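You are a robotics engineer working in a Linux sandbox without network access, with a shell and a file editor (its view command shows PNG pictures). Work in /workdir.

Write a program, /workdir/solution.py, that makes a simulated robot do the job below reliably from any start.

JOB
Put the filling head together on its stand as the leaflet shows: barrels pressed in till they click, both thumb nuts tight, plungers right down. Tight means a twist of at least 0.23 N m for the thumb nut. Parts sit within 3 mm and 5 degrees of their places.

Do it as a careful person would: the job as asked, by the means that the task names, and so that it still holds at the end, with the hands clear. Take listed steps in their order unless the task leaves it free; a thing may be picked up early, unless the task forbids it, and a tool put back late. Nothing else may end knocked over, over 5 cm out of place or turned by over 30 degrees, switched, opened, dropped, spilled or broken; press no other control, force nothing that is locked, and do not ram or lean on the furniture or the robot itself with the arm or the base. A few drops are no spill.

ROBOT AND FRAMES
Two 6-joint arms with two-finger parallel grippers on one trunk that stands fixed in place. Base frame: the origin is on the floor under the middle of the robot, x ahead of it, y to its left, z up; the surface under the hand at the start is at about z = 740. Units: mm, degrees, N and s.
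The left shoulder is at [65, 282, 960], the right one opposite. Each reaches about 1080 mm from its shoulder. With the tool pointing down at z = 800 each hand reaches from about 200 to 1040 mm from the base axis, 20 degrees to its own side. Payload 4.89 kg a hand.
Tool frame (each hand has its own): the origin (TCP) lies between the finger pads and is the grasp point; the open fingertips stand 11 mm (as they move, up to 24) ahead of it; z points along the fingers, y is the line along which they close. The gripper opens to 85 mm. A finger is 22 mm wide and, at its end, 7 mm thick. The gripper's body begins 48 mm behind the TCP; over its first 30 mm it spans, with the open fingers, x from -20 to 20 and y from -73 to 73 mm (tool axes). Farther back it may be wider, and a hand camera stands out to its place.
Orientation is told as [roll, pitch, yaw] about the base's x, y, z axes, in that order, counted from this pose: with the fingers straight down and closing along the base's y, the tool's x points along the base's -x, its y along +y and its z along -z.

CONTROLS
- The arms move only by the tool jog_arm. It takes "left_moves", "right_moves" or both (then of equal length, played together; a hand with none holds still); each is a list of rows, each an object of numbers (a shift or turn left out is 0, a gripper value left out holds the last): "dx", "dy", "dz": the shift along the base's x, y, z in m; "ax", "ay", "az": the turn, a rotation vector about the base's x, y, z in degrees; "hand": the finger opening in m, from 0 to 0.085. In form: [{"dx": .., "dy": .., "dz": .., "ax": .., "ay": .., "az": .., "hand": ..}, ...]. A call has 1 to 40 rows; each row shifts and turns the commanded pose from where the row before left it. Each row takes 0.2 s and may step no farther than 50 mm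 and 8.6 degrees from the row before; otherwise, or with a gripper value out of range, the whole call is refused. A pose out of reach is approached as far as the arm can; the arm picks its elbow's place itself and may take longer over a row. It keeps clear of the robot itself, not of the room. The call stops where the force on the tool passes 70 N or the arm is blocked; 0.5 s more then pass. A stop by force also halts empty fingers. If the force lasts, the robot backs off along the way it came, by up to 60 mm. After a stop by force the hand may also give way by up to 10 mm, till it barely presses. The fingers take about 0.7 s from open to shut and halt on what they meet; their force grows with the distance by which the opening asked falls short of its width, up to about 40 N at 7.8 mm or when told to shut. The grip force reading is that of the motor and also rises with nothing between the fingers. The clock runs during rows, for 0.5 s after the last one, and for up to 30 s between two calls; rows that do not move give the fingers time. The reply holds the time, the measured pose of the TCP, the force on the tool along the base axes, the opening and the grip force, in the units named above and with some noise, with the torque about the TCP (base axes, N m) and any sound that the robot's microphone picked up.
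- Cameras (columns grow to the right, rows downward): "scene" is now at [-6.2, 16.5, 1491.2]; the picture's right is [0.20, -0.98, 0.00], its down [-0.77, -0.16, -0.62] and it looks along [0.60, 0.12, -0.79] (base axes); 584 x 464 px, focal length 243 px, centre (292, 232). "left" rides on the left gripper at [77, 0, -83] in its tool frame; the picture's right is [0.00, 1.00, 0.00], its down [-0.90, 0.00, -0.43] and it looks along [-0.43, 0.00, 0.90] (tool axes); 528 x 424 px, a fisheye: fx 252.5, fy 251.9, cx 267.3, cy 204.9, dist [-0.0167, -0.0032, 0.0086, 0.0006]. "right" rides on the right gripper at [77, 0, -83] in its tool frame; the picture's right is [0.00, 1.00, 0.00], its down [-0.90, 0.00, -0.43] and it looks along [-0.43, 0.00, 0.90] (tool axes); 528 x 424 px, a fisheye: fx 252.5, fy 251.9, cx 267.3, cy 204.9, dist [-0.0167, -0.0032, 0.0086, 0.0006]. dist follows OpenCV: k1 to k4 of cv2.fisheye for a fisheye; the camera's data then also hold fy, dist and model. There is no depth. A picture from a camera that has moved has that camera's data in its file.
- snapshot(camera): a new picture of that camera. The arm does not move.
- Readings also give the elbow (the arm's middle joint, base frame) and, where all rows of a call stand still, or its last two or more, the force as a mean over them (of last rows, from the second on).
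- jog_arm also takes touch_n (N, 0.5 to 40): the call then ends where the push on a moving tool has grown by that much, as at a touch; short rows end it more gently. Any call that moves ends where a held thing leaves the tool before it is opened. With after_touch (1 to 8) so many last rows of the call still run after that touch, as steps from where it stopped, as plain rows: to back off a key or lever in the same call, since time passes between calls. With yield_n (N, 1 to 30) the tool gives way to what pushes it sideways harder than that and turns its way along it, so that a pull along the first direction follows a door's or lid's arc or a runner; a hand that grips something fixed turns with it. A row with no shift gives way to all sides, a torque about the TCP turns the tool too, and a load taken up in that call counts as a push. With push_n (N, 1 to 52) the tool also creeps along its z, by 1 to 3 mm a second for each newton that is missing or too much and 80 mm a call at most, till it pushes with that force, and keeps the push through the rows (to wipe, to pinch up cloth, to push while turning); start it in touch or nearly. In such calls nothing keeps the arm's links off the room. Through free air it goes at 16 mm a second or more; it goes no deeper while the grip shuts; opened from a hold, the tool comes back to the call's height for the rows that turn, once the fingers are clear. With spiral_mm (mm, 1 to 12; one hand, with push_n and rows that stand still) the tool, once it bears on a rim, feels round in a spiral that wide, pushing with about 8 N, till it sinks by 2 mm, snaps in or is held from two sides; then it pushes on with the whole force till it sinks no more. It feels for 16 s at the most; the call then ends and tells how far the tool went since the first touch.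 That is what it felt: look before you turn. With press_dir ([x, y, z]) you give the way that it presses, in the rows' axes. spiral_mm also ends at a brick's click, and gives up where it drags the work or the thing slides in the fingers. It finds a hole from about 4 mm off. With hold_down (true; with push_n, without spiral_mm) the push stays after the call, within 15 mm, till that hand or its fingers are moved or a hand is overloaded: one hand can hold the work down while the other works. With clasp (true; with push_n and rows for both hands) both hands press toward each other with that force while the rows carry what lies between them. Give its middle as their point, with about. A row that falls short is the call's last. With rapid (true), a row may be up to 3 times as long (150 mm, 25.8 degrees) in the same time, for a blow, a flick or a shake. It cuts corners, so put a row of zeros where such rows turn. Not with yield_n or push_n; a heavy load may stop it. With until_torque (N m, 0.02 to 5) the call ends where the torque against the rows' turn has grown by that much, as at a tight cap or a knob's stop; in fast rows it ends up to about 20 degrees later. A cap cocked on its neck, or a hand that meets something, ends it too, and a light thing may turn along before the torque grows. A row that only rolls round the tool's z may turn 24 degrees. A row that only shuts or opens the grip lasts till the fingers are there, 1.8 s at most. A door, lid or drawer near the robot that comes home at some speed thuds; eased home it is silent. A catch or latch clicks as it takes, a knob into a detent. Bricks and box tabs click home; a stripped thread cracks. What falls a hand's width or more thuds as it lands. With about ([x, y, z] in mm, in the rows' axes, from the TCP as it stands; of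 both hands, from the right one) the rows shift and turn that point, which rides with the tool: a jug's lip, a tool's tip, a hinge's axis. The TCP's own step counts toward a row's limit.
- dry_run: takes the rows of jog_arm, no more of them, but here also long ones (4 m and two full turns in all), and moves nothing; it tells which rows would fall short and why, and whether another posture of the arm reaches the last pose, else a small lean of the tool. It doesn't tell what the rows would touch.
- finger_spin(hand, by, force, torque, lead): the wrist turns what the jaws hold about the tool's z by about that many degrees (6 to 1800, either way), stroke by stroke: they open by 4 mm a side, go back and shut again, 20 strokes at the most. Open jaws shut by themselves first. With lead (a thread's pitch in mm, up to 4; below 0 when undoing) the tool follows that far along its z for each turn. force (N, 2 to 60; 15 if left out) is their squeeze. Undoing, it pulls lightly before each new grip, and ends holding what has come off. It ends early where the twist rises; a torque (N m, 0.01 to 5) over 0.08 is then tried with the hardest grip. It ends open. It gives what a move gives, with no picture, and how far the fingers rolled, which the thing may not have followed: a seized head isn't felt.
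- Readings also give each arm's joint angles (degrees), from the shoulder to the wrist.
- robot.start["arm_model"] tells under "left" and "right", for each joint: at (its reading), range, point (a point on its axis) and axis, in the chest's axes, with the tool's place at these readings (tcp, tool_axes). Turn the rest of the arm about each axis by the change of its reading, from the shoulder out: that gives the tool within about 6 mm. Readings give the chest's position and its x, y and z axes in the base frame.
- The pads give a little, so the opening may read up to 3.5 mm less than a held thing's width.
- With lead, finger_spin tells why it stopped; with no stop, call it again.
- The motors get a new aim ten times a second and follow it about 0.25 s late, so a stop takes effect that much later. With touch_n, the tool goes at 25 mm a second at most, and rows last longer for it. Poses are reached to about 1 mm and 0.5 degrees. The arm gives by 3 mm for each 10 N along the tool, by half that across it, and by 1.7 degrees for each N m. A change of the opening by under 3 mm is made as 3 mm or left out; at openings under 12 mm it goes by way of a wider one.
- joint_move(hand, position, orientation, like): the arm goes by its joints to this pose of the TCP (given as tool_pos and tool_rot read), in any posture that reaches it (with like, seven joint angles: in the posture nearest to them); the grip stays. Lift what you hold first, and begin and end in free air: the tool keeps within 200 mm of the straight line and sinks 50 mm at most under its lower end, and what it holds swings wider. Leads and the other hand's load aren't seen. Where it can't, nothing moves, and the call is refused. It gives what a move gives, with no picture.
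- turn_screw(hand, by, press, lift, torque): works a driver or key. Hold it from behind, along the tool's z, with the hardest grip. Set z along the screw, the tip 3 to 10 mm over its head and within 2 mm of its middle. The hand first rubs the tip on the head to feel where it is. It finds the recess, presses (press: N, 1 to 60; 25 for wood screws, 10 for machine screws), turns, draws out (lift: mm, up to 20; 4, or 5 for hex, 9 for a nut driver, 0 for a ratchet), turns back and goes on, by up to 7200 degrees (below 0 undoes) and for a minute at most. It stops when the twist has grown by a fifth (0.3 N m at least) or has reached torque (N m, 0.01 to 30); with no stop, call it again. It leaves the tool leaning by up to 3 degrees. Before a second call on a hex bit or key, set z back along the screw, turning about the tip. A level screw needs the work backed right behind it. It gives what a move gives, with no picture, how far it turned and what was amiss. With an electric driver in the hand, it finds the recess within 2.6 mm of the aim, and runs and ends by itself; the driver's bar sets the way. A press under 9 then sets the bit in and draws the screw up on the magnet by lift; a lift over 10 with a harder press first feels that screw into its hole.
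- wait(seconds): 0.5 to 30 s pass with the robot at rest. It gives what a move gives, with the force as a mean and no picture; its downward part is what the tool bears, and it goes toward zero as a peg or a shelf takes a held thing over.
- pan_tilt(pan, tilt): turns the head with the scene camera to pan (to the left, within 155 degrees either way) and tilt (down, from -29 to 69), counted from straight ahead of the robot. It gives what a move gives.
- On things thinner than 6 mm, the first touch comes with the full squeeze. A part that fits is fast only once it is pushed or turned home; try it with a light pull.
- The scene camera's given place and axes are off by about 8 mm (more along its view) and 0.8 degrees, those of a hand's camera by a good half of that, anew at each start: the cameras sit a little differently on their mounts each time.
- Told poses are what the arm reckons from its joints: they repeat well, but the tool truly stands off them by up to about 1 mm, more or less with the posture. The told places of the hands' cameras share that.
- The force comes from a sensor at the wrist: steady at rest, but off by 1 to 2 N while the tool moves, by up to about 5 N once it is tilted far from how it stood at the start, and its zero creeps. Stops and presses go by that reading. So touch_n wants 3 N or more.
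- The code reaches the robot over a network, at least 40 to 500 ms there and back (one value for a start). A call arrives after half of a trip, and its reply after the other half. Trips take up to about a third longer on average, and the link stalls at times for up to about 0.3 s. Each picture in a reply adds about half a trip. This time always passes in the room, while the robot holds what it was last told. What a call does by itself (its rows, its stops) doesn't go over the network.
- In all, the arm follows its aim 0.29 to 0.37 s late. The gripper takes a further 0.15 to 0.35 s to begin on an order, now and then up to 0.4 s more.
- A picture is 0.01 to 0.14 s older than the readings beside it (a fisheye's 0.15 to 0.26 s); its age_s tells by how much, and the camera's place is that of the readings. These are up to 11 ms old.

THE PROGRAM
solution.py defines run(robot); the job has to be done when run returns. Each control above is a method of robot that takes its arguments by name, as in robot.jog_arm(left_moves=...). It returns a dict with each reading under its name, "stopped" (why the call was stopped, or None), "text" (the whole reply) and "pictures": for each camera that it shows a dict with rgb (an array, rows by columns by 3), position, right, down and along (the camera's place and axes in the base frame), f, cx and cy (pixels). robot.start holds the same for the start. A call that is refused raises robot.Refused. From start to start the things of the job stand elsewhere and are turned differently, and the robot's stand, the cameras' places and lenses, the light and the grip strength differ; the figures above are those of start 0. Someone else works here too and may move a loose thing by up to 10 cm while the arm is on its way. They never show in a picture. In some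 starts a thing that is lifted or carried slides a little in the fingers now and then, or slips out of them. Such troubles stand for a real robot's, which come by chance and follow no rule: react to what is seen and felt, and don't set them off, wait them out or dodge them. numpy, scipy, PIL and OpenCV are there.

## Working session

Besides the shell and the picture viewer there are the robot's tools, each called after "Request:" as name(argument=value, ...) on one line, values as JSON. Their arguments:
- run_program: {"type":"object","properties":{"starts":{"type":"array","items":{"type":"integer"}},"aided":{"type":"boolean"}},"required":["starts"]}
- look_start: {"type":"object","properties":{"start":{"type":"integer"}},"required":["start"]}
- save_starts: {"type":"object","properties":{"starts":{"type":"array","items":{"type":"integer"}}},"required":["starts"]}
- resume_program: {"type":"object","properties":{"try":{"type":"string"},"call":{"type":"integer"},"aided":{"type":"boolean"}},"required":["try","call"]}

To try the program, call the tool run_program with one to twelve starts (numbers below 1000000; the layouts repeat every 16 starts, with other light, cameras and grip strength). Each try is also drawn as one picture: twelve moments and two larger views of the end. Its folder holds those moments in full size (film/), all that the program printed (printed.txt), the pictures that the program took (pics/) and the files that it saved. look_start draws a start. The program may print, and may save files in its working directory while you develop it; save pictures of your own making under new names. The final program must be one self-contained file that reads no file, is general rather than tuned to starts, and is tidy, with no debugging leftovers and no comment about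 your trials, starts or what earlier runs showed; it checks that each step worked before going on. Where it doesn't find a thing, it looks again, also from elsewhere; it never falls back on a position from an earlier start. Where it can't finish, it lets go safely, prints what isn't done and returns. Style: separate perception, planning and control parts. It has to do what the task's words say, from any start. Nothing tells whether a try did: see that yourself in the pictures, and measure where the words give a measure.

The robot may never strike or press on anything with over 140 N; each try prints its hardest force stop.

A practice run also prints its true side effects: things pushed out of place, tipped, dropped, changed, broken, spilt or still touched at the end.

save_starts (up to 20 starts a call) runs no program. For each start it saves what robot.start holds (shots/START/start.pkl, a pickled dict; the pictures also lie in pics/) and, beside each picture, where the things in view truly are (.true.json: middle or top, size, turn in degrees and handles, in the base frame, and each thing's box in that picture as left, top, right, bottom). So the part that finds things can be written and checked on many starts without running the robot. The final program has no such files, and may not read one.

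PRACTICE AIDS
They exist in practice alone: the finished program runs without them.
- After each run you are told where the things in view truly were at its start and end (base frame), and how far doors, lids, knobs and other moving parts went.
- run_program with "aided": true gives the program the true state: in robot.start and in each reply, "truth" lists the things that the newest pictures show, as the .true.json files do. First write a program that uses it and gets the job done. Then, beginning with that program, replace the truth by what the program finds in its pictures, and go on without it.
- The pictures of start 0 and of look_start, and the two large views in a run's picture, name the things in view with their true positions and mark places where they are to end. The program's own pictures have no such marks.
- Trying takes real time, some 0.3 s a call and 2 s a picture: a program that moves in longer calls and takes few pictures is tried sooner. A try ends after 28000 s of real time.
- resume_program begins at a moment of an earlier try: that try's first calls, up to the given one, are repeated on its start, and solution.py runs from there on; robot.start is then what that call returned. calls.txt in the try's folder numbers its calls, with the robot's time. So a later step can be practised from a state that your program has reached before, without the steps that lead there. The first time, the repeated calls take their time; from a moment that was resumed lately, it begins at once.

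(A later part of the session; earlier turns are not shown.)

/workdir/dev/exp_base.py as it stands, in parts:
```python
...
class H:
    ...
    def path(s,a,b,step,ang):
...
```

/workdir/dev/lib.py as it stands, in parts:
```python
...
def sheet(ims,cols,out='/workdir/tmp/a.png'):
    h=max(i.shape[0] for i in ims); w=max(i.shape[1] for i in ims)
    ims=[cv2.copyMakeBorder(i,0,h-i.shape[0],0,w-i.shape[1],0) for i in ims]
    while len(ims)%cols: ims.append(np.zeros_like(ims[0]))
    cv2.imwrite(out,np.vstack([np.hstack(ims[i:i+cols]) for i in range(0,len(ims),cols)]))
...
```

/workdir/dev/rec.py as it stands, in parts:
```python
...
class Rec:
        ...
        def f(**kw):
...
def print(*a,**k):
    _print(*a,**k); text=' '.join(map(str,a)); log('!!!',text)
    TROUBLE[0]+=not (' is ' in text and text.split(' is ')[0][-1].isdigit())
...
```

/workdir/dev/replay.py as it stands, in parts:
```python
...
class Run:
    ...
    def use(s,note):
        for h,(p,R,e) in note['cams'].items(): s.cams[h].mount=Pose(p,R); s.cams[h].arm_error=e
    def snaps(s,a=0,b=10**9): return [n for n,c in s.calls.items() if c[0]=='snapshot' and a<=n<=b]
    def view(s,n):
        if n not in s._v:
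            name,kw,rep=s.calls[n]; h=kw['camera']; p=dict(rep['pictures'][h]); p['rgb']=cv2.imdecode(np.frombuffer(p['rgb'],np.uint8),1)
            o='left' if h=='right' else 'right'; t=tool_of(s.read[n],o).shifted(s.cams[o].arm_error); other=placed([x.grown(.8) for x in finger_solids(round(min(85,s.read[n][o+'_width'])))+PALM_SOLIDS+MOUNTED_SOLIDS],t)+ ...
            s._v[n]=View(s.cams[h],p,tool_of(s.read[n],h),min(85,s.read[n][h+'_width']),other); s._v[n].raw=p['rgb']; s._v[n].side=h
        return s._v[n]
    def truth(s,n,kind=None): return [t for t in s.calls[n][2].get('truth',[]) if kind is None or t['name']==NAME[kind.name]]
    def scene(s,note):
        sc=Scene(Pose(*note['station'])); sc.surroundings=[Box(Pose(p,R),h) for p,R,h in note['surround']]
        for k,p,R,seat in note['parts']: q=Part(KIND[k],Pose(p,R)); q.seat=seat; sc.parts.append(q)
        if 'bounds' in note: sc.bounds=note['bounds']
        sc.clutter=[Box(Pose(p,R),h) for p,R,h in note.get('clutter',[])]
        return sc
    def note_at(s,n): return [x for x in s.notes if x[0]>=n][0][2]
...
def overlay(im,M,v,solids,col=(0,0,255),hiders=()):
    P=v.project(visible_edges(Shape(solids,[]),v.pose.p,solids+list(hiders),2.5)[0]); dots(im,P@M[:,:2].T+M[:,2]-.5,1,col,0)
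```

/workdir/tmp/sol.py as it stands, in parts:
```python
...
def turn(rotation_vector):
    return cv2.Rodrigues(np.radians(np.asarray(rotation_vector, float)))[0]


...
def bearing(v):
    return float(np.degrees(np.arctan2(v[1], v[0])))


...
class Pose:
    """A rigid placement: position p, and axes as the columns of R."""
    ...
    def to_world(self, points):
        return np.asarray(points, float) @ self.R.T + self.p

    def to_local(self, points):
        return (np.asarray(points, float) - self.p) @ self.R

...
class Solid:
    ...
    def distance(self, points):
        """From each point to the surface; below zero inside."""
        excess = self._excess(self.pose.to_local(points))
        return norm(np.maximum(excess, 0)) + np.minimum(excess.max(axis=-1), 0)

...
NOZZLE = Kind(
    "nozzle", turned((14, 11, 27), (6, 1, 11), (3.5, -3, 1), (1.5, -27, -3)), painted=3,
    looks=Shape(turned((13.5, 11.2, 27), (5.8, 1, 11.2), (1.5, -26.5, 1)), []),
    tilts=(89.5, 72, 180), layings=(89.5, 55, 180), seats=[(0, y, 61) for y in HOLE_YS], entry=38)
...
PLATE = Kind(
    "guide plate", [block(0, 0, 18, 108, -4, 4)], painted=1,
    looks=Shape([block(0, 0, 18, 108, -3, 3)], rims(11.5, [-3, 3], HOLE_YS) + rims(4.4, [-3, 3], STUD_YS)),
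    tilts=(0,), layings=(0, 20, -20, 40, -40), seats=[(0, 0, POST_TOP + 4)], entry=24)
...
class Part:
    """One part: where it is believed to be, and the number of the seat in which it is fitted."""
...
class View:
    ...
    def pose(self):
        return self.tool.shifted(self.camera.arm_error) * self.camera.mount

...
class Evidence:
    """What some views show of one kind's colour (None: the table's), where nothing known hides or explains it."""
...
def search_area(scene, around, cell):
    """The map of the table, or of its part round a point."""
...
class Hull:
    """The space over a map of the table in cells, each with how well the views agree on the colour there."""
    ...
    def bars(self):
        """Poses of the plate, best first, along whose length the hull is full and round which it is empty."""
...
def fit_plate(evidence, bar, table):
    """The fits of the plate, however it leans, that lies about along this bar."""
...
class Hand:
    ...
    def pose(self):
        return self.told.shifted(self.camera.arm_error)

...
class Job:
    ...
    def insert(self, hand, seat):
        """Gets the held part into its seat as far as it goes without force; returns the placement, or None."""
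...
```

```bash
cd /workdir && cat > tmp/tp.py <<'E'
import sys; sys.path.insert(0,'/workdir/dev')
from replay import *
ims=[]
for s,k in ((65,2),(66,1),(70,0),(74,0)):
    r=Run(f'016_start{s}'); L=[x for x in r.notes if x[1]=='find_parts' and x[0]>100]
    log=[l for l in open(f'/workdir/runs/016_start{s}/log.txt') if l.startswith('find_parts')]
    N=[(x[0],l.strip()[:50]) for x,l in zip([x for x in r.notes if x[1]=='find_parts'],log) if 'guide plate  (' in l]
    print(s,N, r.note_at(N[0][0])['bounds'].tolist())
    for n in r.snaps(0,N[0][0])[-3:]: ims.append(np.ascontiguousarray(r.view(n).raw[:,:,::-1]))
sheet(ims,3,'/workdir/tmp/vp.png')
E
OMP_NUM_THREADS=1 python3 tmp/tp.py
```

```text
65 [(246, 'find_parts 3v guide plate  (6.3s)'), (275, 'find_parts 17v guide plate  (16.9s)'), (320, 'find_parts 22v guide plate  (22.6s)'), (365, 'find_parts 22v guide plate  (18.3s)')] [[-496.0, -900.0], [372.0, 608.0]]
66 [(210, 'find_parts 3v guide plate  (4.6s)'), (239, 'find_parts 17v guide plate  (18.9s)'), (280, 'find_parts 20v guide plate  (21.9s)'), (321, 'find_parts 20v guide plate  (21.6s)')] [[-424.0, -900.0], [372.0, 608.0]]
70 [(151, 'find_parts 3v guide plate  (5.9s)'), (180, 'find_parts 17v guide plate  (13.3s)'), (225, 'find_parts 22v guide plate  (14.7s)'), (270, 'find_parts 22v guide plate  (14.1s)')] [[-424.0, -900.0], [376.0, 604.0]]
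74 [(187, 'find_parts 3v guide plate  (6.8s)'), (216, 'find_parts 17v guide plate  (15.7s)'), (257, 'find_parts 20v guide plate  (17.5s)'), (298, 'find_parts 20v guide plate  (21.2s)')] [[-424.0, -900.0], [376.0, 608.0]]
```

View /workdir/tmp/vp.png

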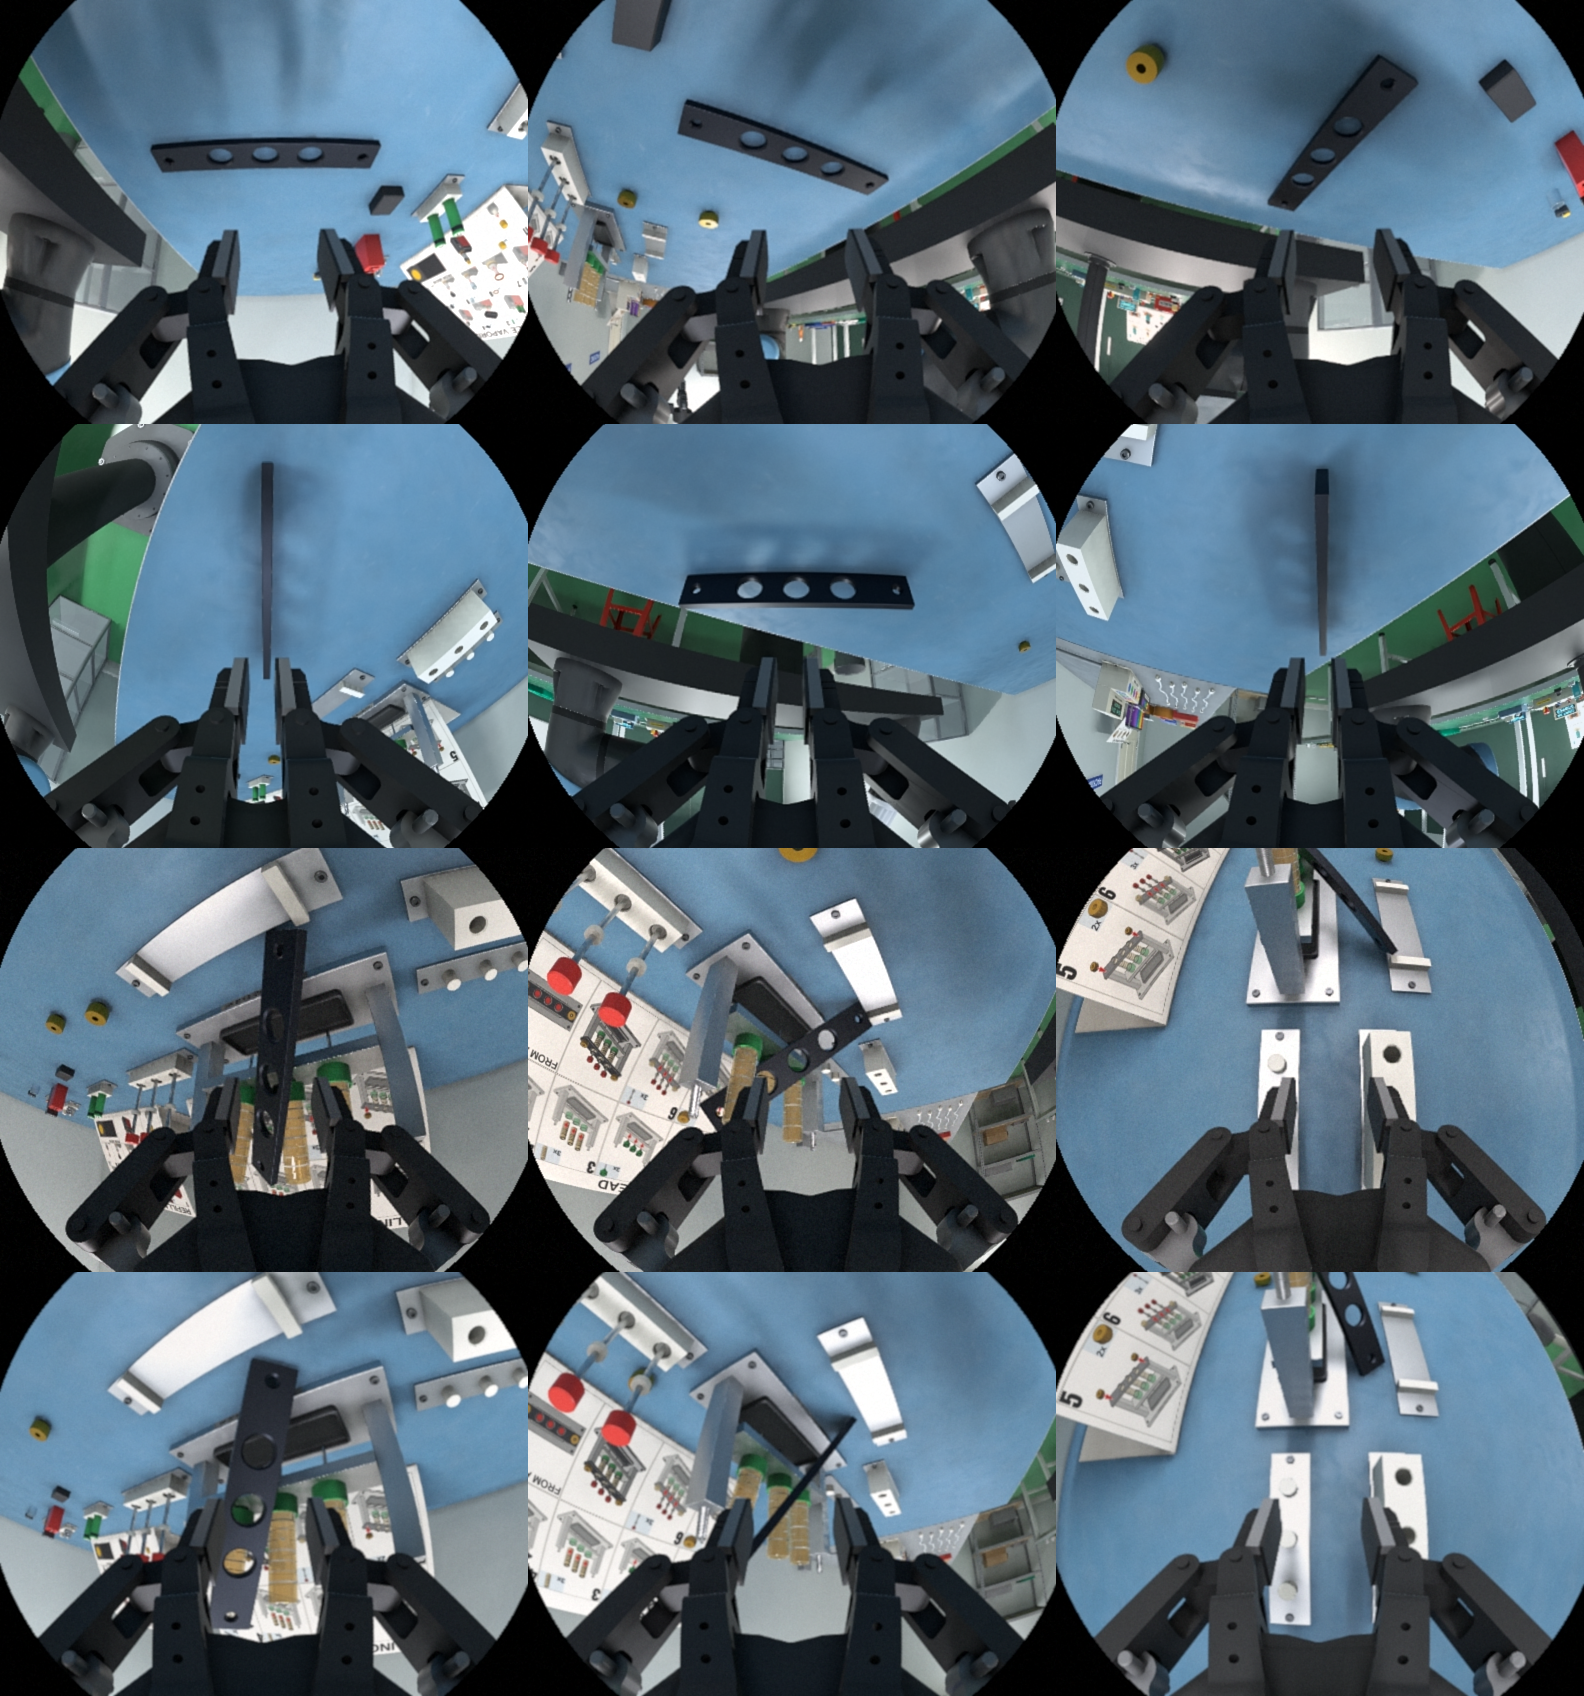

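```bash
cd /workdir && cat dev/mk_cases.py dev/t_cases.py; cat > tmp/tp.py <<'E'
import sys; sys.path.insert(0,'/workdir/dev')
from replay import *
ims=[]
for s,n in ((65,246),(66,210),(70,151),(74,187),(65,221)):
    r=Run(f'016_start{s}'); nt=r.note_at(n); r.use(nt); sc=r.scene(nt)
    V=[r.view(k) for k in r.snaps(0,n)[-3:]]
    ev=Evidence(PLATE,V,sc)
    for v in V:
        L=ev.layers[v]; ims.append(cv2.resize(np.dstack([(L[...,0]+1)*127,(L[...,0]+1)*127,(L[...,1]<400)*80+(L[...,1]<150)*100]).astype(np.uint8),None,fx=.6,fy=.6))
    T=[t for k in r.snaps(0,n)[-3:] for t in r.truth(k,PLATE)][0]; print(s,T['centre'],T['tilt'],T.get('turn'))
    for bar in Hull(ev,search_area(sc,np.array(T['centre']),5.),sc.surroundings).bars():
        print('  bar',bar.p-T['centre'],bar.R[:,1],[(round(f.match,2),round(f.share,2),(f.pose.p-T['centre']).round().tolist()) for f in fit_plate(ev,bar,sc.table)])
sheet(ims,3,'/workdir/tmp/vp.png')
E
OMP_NUM_THREADS=1 python3 tmp/tp.py | sed 's/np.float64//g'
```

```text
"""collect (run, snaps, kind, truth, scene-note) for every find_again in the recorded runs -> tmp/cases.pkl"""
from replay import *
import re
cases=[]
for name in sys.argv[1:]:
    r=Run(name); L=open(f'/workdir/runs/{name}/log.txt').read().splitlines(); n=0; ni=0
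    for l in L:
        m=re.match(r'  #(\d+) ',l)
        if m: n=int(m.group(1)); continue
        if l.split(' ')[0] in('fit_again','fit_held','fit_upright','fit_seated','find_parts','calibrate'):
            note=r.notes[ni]; ni+=1; assert note[1]==l.split(' ')[0],(l,note[1])
            m=re.match(r'find_parts (\d+)v (nozzle|barrel|guide plate|thumb nut|plunger)',l)
            if m and n>32:
                sn=r.snaps(0,n)[-int(m.group(1)):]; T=[]
                for s in sn[::-1]:
                    for t in r.truth(s,KIND[m.group(2)]):
                        if not any(norm(np.subtract(t['centre'],u['centre']))<4 for u in T): T.append(t)
                cases.append(dict(run=name,snaps=sn,kind=m.group(2),truth=T,note=note[2]))
pickle.dump(cases,open('/workdir/tmp/cases.pkl','wb'))
for i,c in enumerate(cases):
    if c['kind']=='guide plate': print(i,c['run'],len(c['snaps']),c['snaps'][-1],[(np.round(Pose(*c['note']['station']).to_local(np.array(t['centre']))).tolist(),t['yaw'],t['tilt']) for t in c['truth']])
print(len(cases))
"""python3 dev/t_cases.py kindprefix|all part nparts [indices]: replays the recorded searches"""
from replay import *
C=pickle.load(open('/workdir/tmp/cases.pkl','rb')); runs={}; k,n=int(sys.argv[2]),int(sys.argv[3]); only=list(map(int,sys.argv[4:])); FITS=[]
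_fr=sol.fit_resting
def fr(*a): f=_fr(*a); FITS.append(f); return f
sol.fit_resting=fr
for i,c in list(enumerate(C))[k::n]:
    if not(sys.argv[1]=='all' or c['kind'].startswith(sys.argv[1])) or only and i not in only: continue
    if c['run'] not in runs: runs={c['run']:Run(c['run'])}
    r=runs[c['run']]; r.use(c['note']); sc=r.scene(c['note']); kind=KIND[c['kind']]; V=[r.view(x) for x in c['snaps']]
    T=[t for t in c['truth'] if all(norm(p.pose.p-t['centre'])>5 for p in sc.parts if p.kind is kind)]; want=len(kind.seats)-sum(p.kind is kind for p in sc.parts)
    around=None if len(V)>3 else np.array([v.pose.p+230*v.pose.axis for v in V]).mean(0)
    FITS.clear(); t=time.process_time(); P=find_parts(kind,sc,V,want,around); t=time.process_time()-t; out=[]
    for p in P:
        u=min(T,key=lambda u:norm(p.pose.p-u['centre'])) if T else dict(centre=[0,0,0],tilt=-1); a=angle(p.pose.axis,Z); a=min(a,180-a) if kind.reversible else a; b=u['tilt']; b=min(b,180-b) if kind.reversible else b
        f=[f for f in FITS if f.pose is p.pose]; e=norm(p.pose.p-u['centre']); out.append(f"{'BAD ' if e>3 or abs(a-b)>5 else ''}err{e:.1f} tilt{a:.0f}/{b}"+(f' m{f[0].match:.2f} s{f[0].share:.2f}' if f else ''))
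    false=[f for f in FITS if all(norm(f.pose.p-u['centre'])>12 for u in c['truth'])]; f=best_fit(false)
    print(i,c['kind'],f'{len(V)}v {t:.0f}s','MISSED' if len(P)<min(want,len(T)) else '','; '.join(out),f'| false m{f.match:.2f} s{f.share:.2f} {sc.station.to_local(f.pose.p).round()}' if f else '',flush=True)
65 [383.0, -335.0, 744.0] 0 None
  bar [-156.91  -83.43   59.23] [-0.45 -0.85 -0.28] [((0.77), (-0.08), [-167.0, -75.0, 53.0]), ((0.77), (-0.09), [-167.0, -75.0, 53.0]), ((0.76), (-0.09), [-165.0, -75.0, 54.0])]
  bar [-191.98  -36.1    38.43] [ 0.03 -1.    0.03] [((0.75), (-0.16), [-184.0, -21.0, 46.0]), ((0.76), (-0.15), [-180.0, -20.0, 47.0]), ((0.76), (-0.15), [-182.0, -20.0, 47.0])]
  bar [-220.05 -100.32   37.22] [0.   0.99 0.12] [((0.74), (-0.07), [-207.0, -57.0, 41.0]), ((0.74), (-0.13), [-206.0, -57.0, 41.0]), ((0.75), (-0.06), [-207.0, -60.0, 40.0])]
  bar [-183.67  -81.07   38.64] [-0.25 -0.97 -0.07] [((0.75), (-0.11), [-175.0, -47.0, 51.0]), ((0.75), (-0.11), [-178.0, -46.0, 48.0]), ((0.75), (-0.1), [-175.0, -47.0, 50.0])]
  bar [-116.59  101.88   75.64] [0.2  0.98 0.06] [((0.69), (-0.11), [-132.0, 79.0, 62.0]), ((0.71), (-0.08), [-136.0, 76.0, 59.0]), ((0.7), (-0.12), [-135.0, 77.0, 62.0])]
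  bar [-141.97   43.27   71.08] [-0.07  0.99 -0.1 ] [((0.71), (-0.11), [-148.0, 42.0, 57.0]), ((0.72), (-0.13), [-150.0, 42.0, 57.0]), ((0.72), (-0.11), [-151.0, 43.0, 57.0])]
66 [415.0, 165.0, 758.0] 90 None
  bar [ 12.46 -20.65   5.33] [ 0.47 -0.85  0.24] []
  bar [ -6.79  10.97 -10.63] [ 0.49 -0.87 -0.05] []
  bar [-27.05 -87.88  90.33] [0.17 0.98 0.12] [((0.58), (-0.34), [-29.0, -135.0, 94.0]), ((0.57), (-0.37), [-30.0, -134.0, 93.0]), ((0.53), (-0.44), [-29.0, -135.0, 96.0])]
  bar [ -10.64 -135.13   96.26] [-0.  1.  0.] [((0.59), (-0.3), [-20.0, -154.0, 95.0]), ((0.59), (-0.33), [-21.0, -153.0, 94.0]), ((0.54), (-0.37), [-19.0, -154.0, 94.0])]
  bar [-106.68   40.44   58.22] [-0.04 -1.    0.08] [((0.59), (-0.13), [-117.0, 14.0, 60.0]), ((0.57), (-0.09), [-117.0, 14.0, 57.0]), ((0.57), (-0.09), [-118.0, 15.0, 60.0])]
  bar [ -13.71 -123.07   95.46] [-0.68 -0.68 -0.26] [((0.52), (-0.16), [-42.0, -154.0, 87.0]), ((0.48), (-0.17), [-41.0, -153.0, 87.0]), ((0.48), (-0.17), [-40.0, -151.0, 89.0])]
70 [594.0, 67.0, 822.0] 113 None
  bar [ 3.7   1.06 -2.64] [ 0.7  -0.41  0.58] [((0.72), (0.22), [1.0, 1.0, 0.0]), ((0.72), (0.23), [1.0, 1.0, 0.0]), ((0.72), (0.21), [1.0, 1.0, 0.0])]
  bar [-3.79  0.74  3.68] [-0.58  0.33 -0.74] [((0.68), (0.04), [-2.0, -1.0, 2.0]), ((0.72), (0.1), [0.0, 0.0, 1.0]), ((0.65), (0.02), [-0.0, -1.0, 1.0])]
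  bar [ 28.58  -6.96 -40.14] [-0.69  0.6   0.4 ] [((0.52), (-0.14), [30.0, -22.0, -57.0]), ((0.51), (-0.14), [30.0, -21.0, -58.0]), ((0.51), (-0.13), [30.0, -22.0, -56.0])]
  bar [  6.13  13.66 -24.67] [ 0.17  0.78 -0.61] [((0.49), (-0.17), [4.0, 12.0, -32.0]), ((0.48), (-0.15), [3.0, 12.0, -30.0]), ((0.49), (-0.16), [4.0, 12.0, -32.0])]
  bar [-12.84 -16.78  -2.35] [ 0.46  0.68 -0.57] [((0.48), (-0.17), [4.0, 3.0, -26.0]), ((0.46), (-0.15), [6.0, 2.0, -27.0]), ((0.47), (-0.17), [5.0, 2.0, -25.0])]
  bar [ 11.85   2.27 -40.3 ] [0.08 0.99 0.08] [((0.47), (-0.15), [12.0, -9.0, -50.0]), ((0.46), (-0.15), [13.0, -10.0, -53.0]), ((0.46), (-0.05), [12.0, -11.0, -52.0])]
74 [689.0, 6.0, 831.0] 56 None
  bar [ -1.08  14.82 -24.07] [-0.11  0.97  0.22] [((0.47), (0.08), [-4.0, 6.0, -24.0]), ((0.47), (-0.05), [-4.0, 6.0, -24.0]), ((0.45), (0.09), [-4.0, 6.0, -24.0])]
  bar [ 44.74 -35.4   68.35] [ 0.78 -0.61  0.12] [((0.6), (-0.48), [37.0, -39.0, 69.0]), ((0.56), (-0.37), [39.0, -40.0, 68.0]), ((0.56), (-0.44), [36.0, -39.0, 69.0])]
  bar [ 65.54 -34.66  24.88] [ 0.4  -0.44  0.8 ] [((0.57), (-0.08), [41.0, -17.0, 6.0]), ((0.56), (-0.11), [41.0, -16.0, 5.0]), ((0.55), (-0.08), [42.0, -16.0, 5.0])]
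  bar [ 49.95   4.19 -70.78] [-0.35  0.93  0.06] [((0.52), (0.0), [49.0, -26.0, -75.0]), ((0.52), (-0.04), [48.0, -27.0, -76.0]), ((0.49), (-0.05), [49.0, -26.0, -75.0])]
  bar [ 37.56  -8.82 -13.71] [ 0.74 -0.53  0.41] [((0.6), (-0.08), [26.0, -11.0, -25.0]), ((0.6), (-0.07), [27.0, -10.0, -25.0]), ((0.6), (-0.09), [27.0, -12.0, -26.0])]
  bar [ 32.45  -7.94 -58.7 ] [ 0.11  0.99 -0.11] [((0.52), (-0.11), [30.0, 3.0, -68.0]), ((0.51), (-0.08), [30.0, 4.0, -68.0]), ((0.51), (-0.11), [30.0, 3.0, -68.0])]
65 [560.0, -31.0, 752.0] 5 None
  bar [10.83  2.11  2.4 ] [ 0.27 -0.96  0.  ] [((0.77), (0.08), [-0.0, -0.0, -1.0]), ((0.75), (0.02), [0.0, -0.0, -1.0]), ((0.78), (0.23), [-0.0, -0.0, -1.0]), ((0.68), (0.09), [-1.0, 0.0, -9.0])]
  bar [-16.48  13.57   3.57] [-0.34  0.94 -0.11] [((0.8), (0.54), [0.0, 0.0, 1.0]), ((0.78), (0.24), [1.0, 1.0, -1.0]), ((0.8), (0.57), [0.0, 0.0, 1.0])]
  bar [-99.06  58.22 175.35] [ 0.44 -0.87  0.22] [((0.78), (-0.11), [-93.0, 35.0, 178.0]), ((0.76), (-0.07), [-94.0, 31.0, 179.0]), ((0.49), (0.4), [-98.0, 32.0, 182.0])]
  bar [-119.81   37.33  163.59] [-0.32  0.94 -0.14] [((0.79), (0.07), [-125.0, 49.0, 159.0]), ((0.75), (0.06), [-124.0, 48.0, 162.0]), ((0.8), (-0.02), [-124.0, 49.0, 159.0])]
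  bar [-200.45   -1.75  111.94] [ 0.05 -1.    0.06] [((0.81), (0.01), [-201.0, 2.0, 121.0]), ((0.82), (0.01), [-197.0, 4.0, 121.0]), ((0.81), (0.0), [-202.0, 2.0, 120.0])]
  bar [-147.66   50.15  143.87] [ 0.63 -0.66  0.4 ] [((0.82), (0.04), [-138.0, 33.0, 152.0]), ((0.74), (-0.06), [-139.0, 33.0, 155.0]), ((0.79), (-0.01), [-138.0, 33.0, 153.0])]
```

View /workdir/tmp/vp.png

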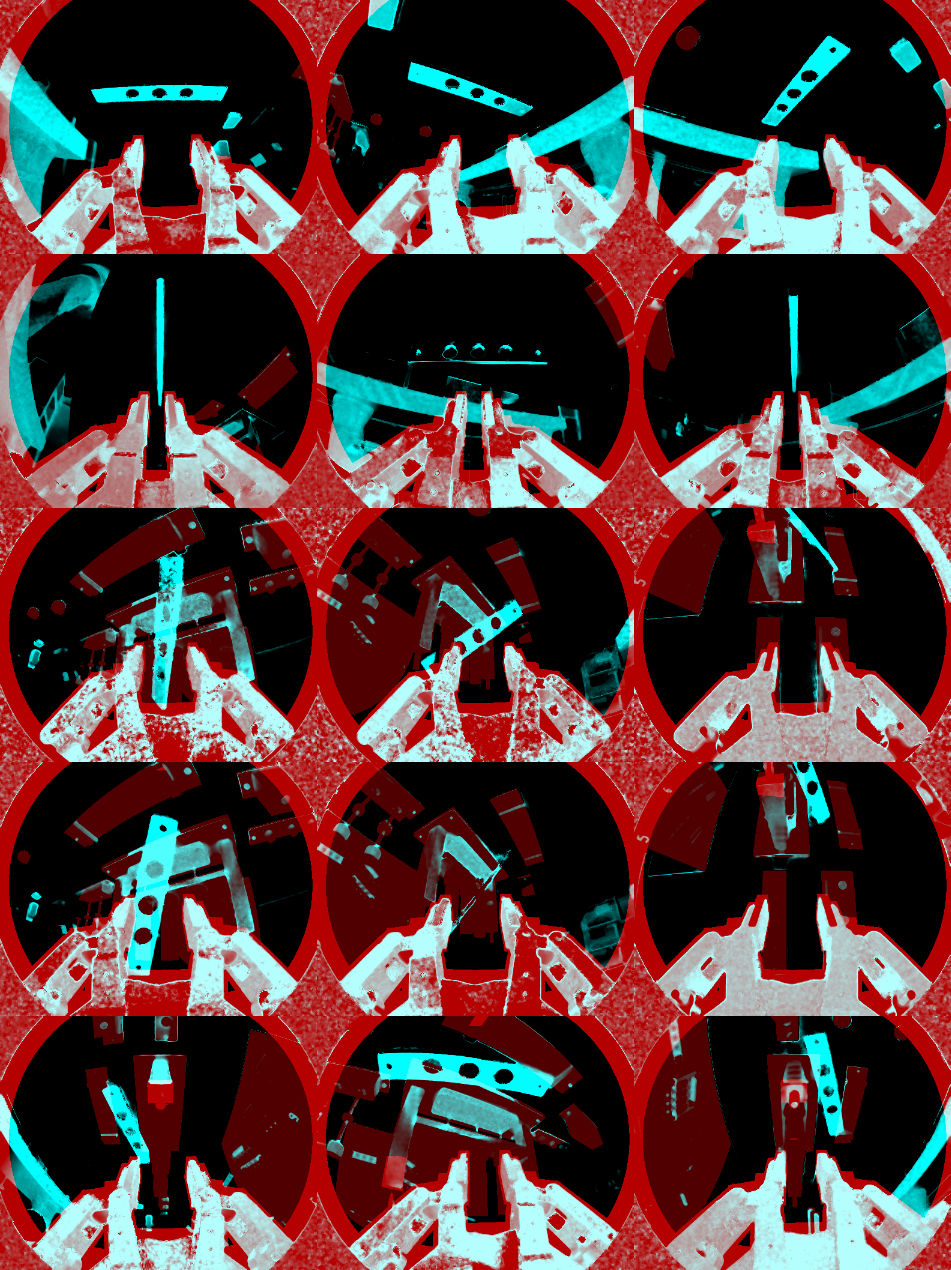

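```bash
cd /workdir && awk '/DROP guide plate 0/{f=1} f' runs/016_start79/log.txt | grep -E "touch_n=(4|18)|TRUTH" | cut -c1-130 | head -16; cat > tmp/t76.py <<'E'
import sys; sys.path.insert(0,'/workdir/dev')
from replay import *
r=Run('016_start76')
nts=[x for x in r.notes if x[1]=='find_parts']; n=[x[0] for x in nts if x[0]>100][1]
sc=r.scene([x for x in nts if x[0]==n][0][2]); print(n)
sc.parts.append(Part(NOZZLE,sc.station*Pose([141,101,27],turn(180*X))))
part=sc.parts[-1]
for s in sc.surroundings: print(sc.station.to_local(s.pose.p),s.half,round(bearing(s.pose.R[:,1]),1),s.distance(part.pose.to_world(NOZZLE.skin)).min())
for s in sc.clutter: print('cl',sc.station.to_local(s.pose.p),s.half)
for p in sc.parts: print(p.kind.name,sc.station.to_local(p.pose.p).round(),end='; ')
ims=[np.ascontiguousarray(r.view(k).raw[:,:,::-1]) for k in r.snaps(0,n)[-3:]]
for im,k in zip(ims,r.snaps(0,n)[-3:]): overlay(im,np.float32([[1,0,0],[0,1,0]]),r.view(k),sc.surroundings[1:]+part.solids)
sheet(ims,3,'/workdir/tmp/vp.png')
E
OMP_NUM_THREADS=1 python3 tmp/t76.py
```

```text
TRUTH [('[-72 20 5]', 180)]
  #209 r4 t629 l jog 20 touch_n=4 [557.8 49.8 774.0] F[2 -0 1] w0.0 stopped in row 17 (left hand): TOUCH 
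  #210 r10 t633 l jog 18 touch_n=18 [557.7 20.0 773.1] F[1 4 4] w0.0  
TRUTH [('[-71 10 5]', 180)]
  #217 r4 t661 l jog 20 touch_n=4 [546.2 32.4 771.3] F[-1 -1 -0] w0.0 stopped in row 16 (left hand): TOUCH 
  #218 r7 t664 l jog 12 touch_n=18 [538.7 44.1 771.5] F[1 -3 5] w0.0  
TRUTH [('[-71 10 5]', 180)]
  #226 r4 t695 l jog 20 touch_n=4 [543.0 20.2 771.6] F[-1 -0 -0] w0.0 stopped in row 18 (left hand): TOUCH 
  #227 r9 t699 l jog 18 touch_n=18 [542.9 -8.9 771.5] F[-1 4 6] w0.0  
TRUTH [('[-71 9 5]', 180)]
  #281 r4 t844 l jog 20 touch_n=4 [543.4 11.6 771.6] F[0 -0 0] w0.0 stopped in row 17 (left hand): TOUCH 
  #282 r7 t846 l jog 11 touch_n=18 [544.2 25.5 771.3] F[-1 -3 5] w0.0  
TRUTH [('[-71 9 5]', 180)]
  #291 r3 t884 l jog 21 touch_n=4 [544.1 11.6 771.6] F[-0 0 0] w0.0 stopped in row 17 (left hand): TOUCH 
  #292 r5 t886 l jog 11 touch_n=18 [544.0 26.0 771.5] F[-2 -3 4] w0.0  
TRUTH [('[-71 9 5]', 180)]
113
[426.  -0. 750.] [  50. 1500.  750.] 90.0 221.21269145782912
[207.16  25.66 132.5 ] [  1.   210.   141.01] 90.0 3.2592558833439464
[301.66  25.58 132.5 ] [  1.   210.   141.01] 90.0 175.5813656431145
[ 189.12 -604.61  132.5 ] [  1.   210.   141.01] 90.0 481.5568577456006
[ 283.62 -604.71  132.5 ] [  1.   210.   141.01] 90.0 511.17568026085314
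cl [ -99.  -849.    42.5] [13.  19.  42.5]
cl [ -79.  -447.    42.5] [13.  17.  42.5]
cl [ -51.  -615.    42.5] [21.  61.  42.5]
cl [ -31.  -779.    42.5] [21.  53.  42.5]
cl [  13.  -437.    42.5] [17.  51.  42.5]
cl [  39.  -821.    42.5] [23.  59.  42.5]
cl [  37.  -735.    42.5] [21.  29.  42.5]
guide plate [-120.    0.   20.]; plunger [  10. -215.   62.]; plunger [  10. -171.   62.]; plunger [  10. -259.   62.]; nozzle [ 0.  0. 61.]; barrel [-16. 131.  11.]; barrel [102. 217.  11.]; barrel [-82. 341.  11.]; thumb nut [-224.  -71.    8.]; thumb nut [ -92. -286.    8.]; nozzle [ -0. -42.  61.]; nozzle [141. 101.  27.]; 
```

View /workdir/tmp/vp.png

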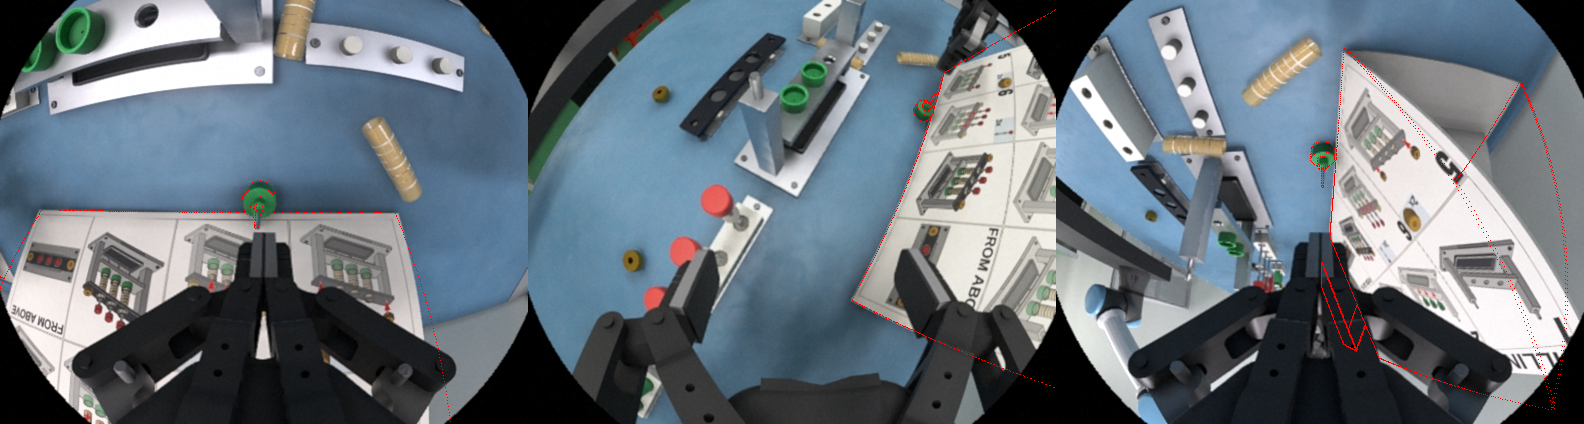

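```bash
cd /workdir && ls && wc -l src/*
```

```text
dev
log.txt
pics
runs
shots
solution.py
src
start0
tmp
   250 src/a_math.py
   197 src/b_models.py
   208 src/c_camera.py
   185 src/d_station.py
   389 src/e_parts.py
    94 src/k_arm.py
   163 src/l_space.py
   388 src/m_grips.py
   142 src/n_hand.py
   436 src/o_job.py
  2452 total
```

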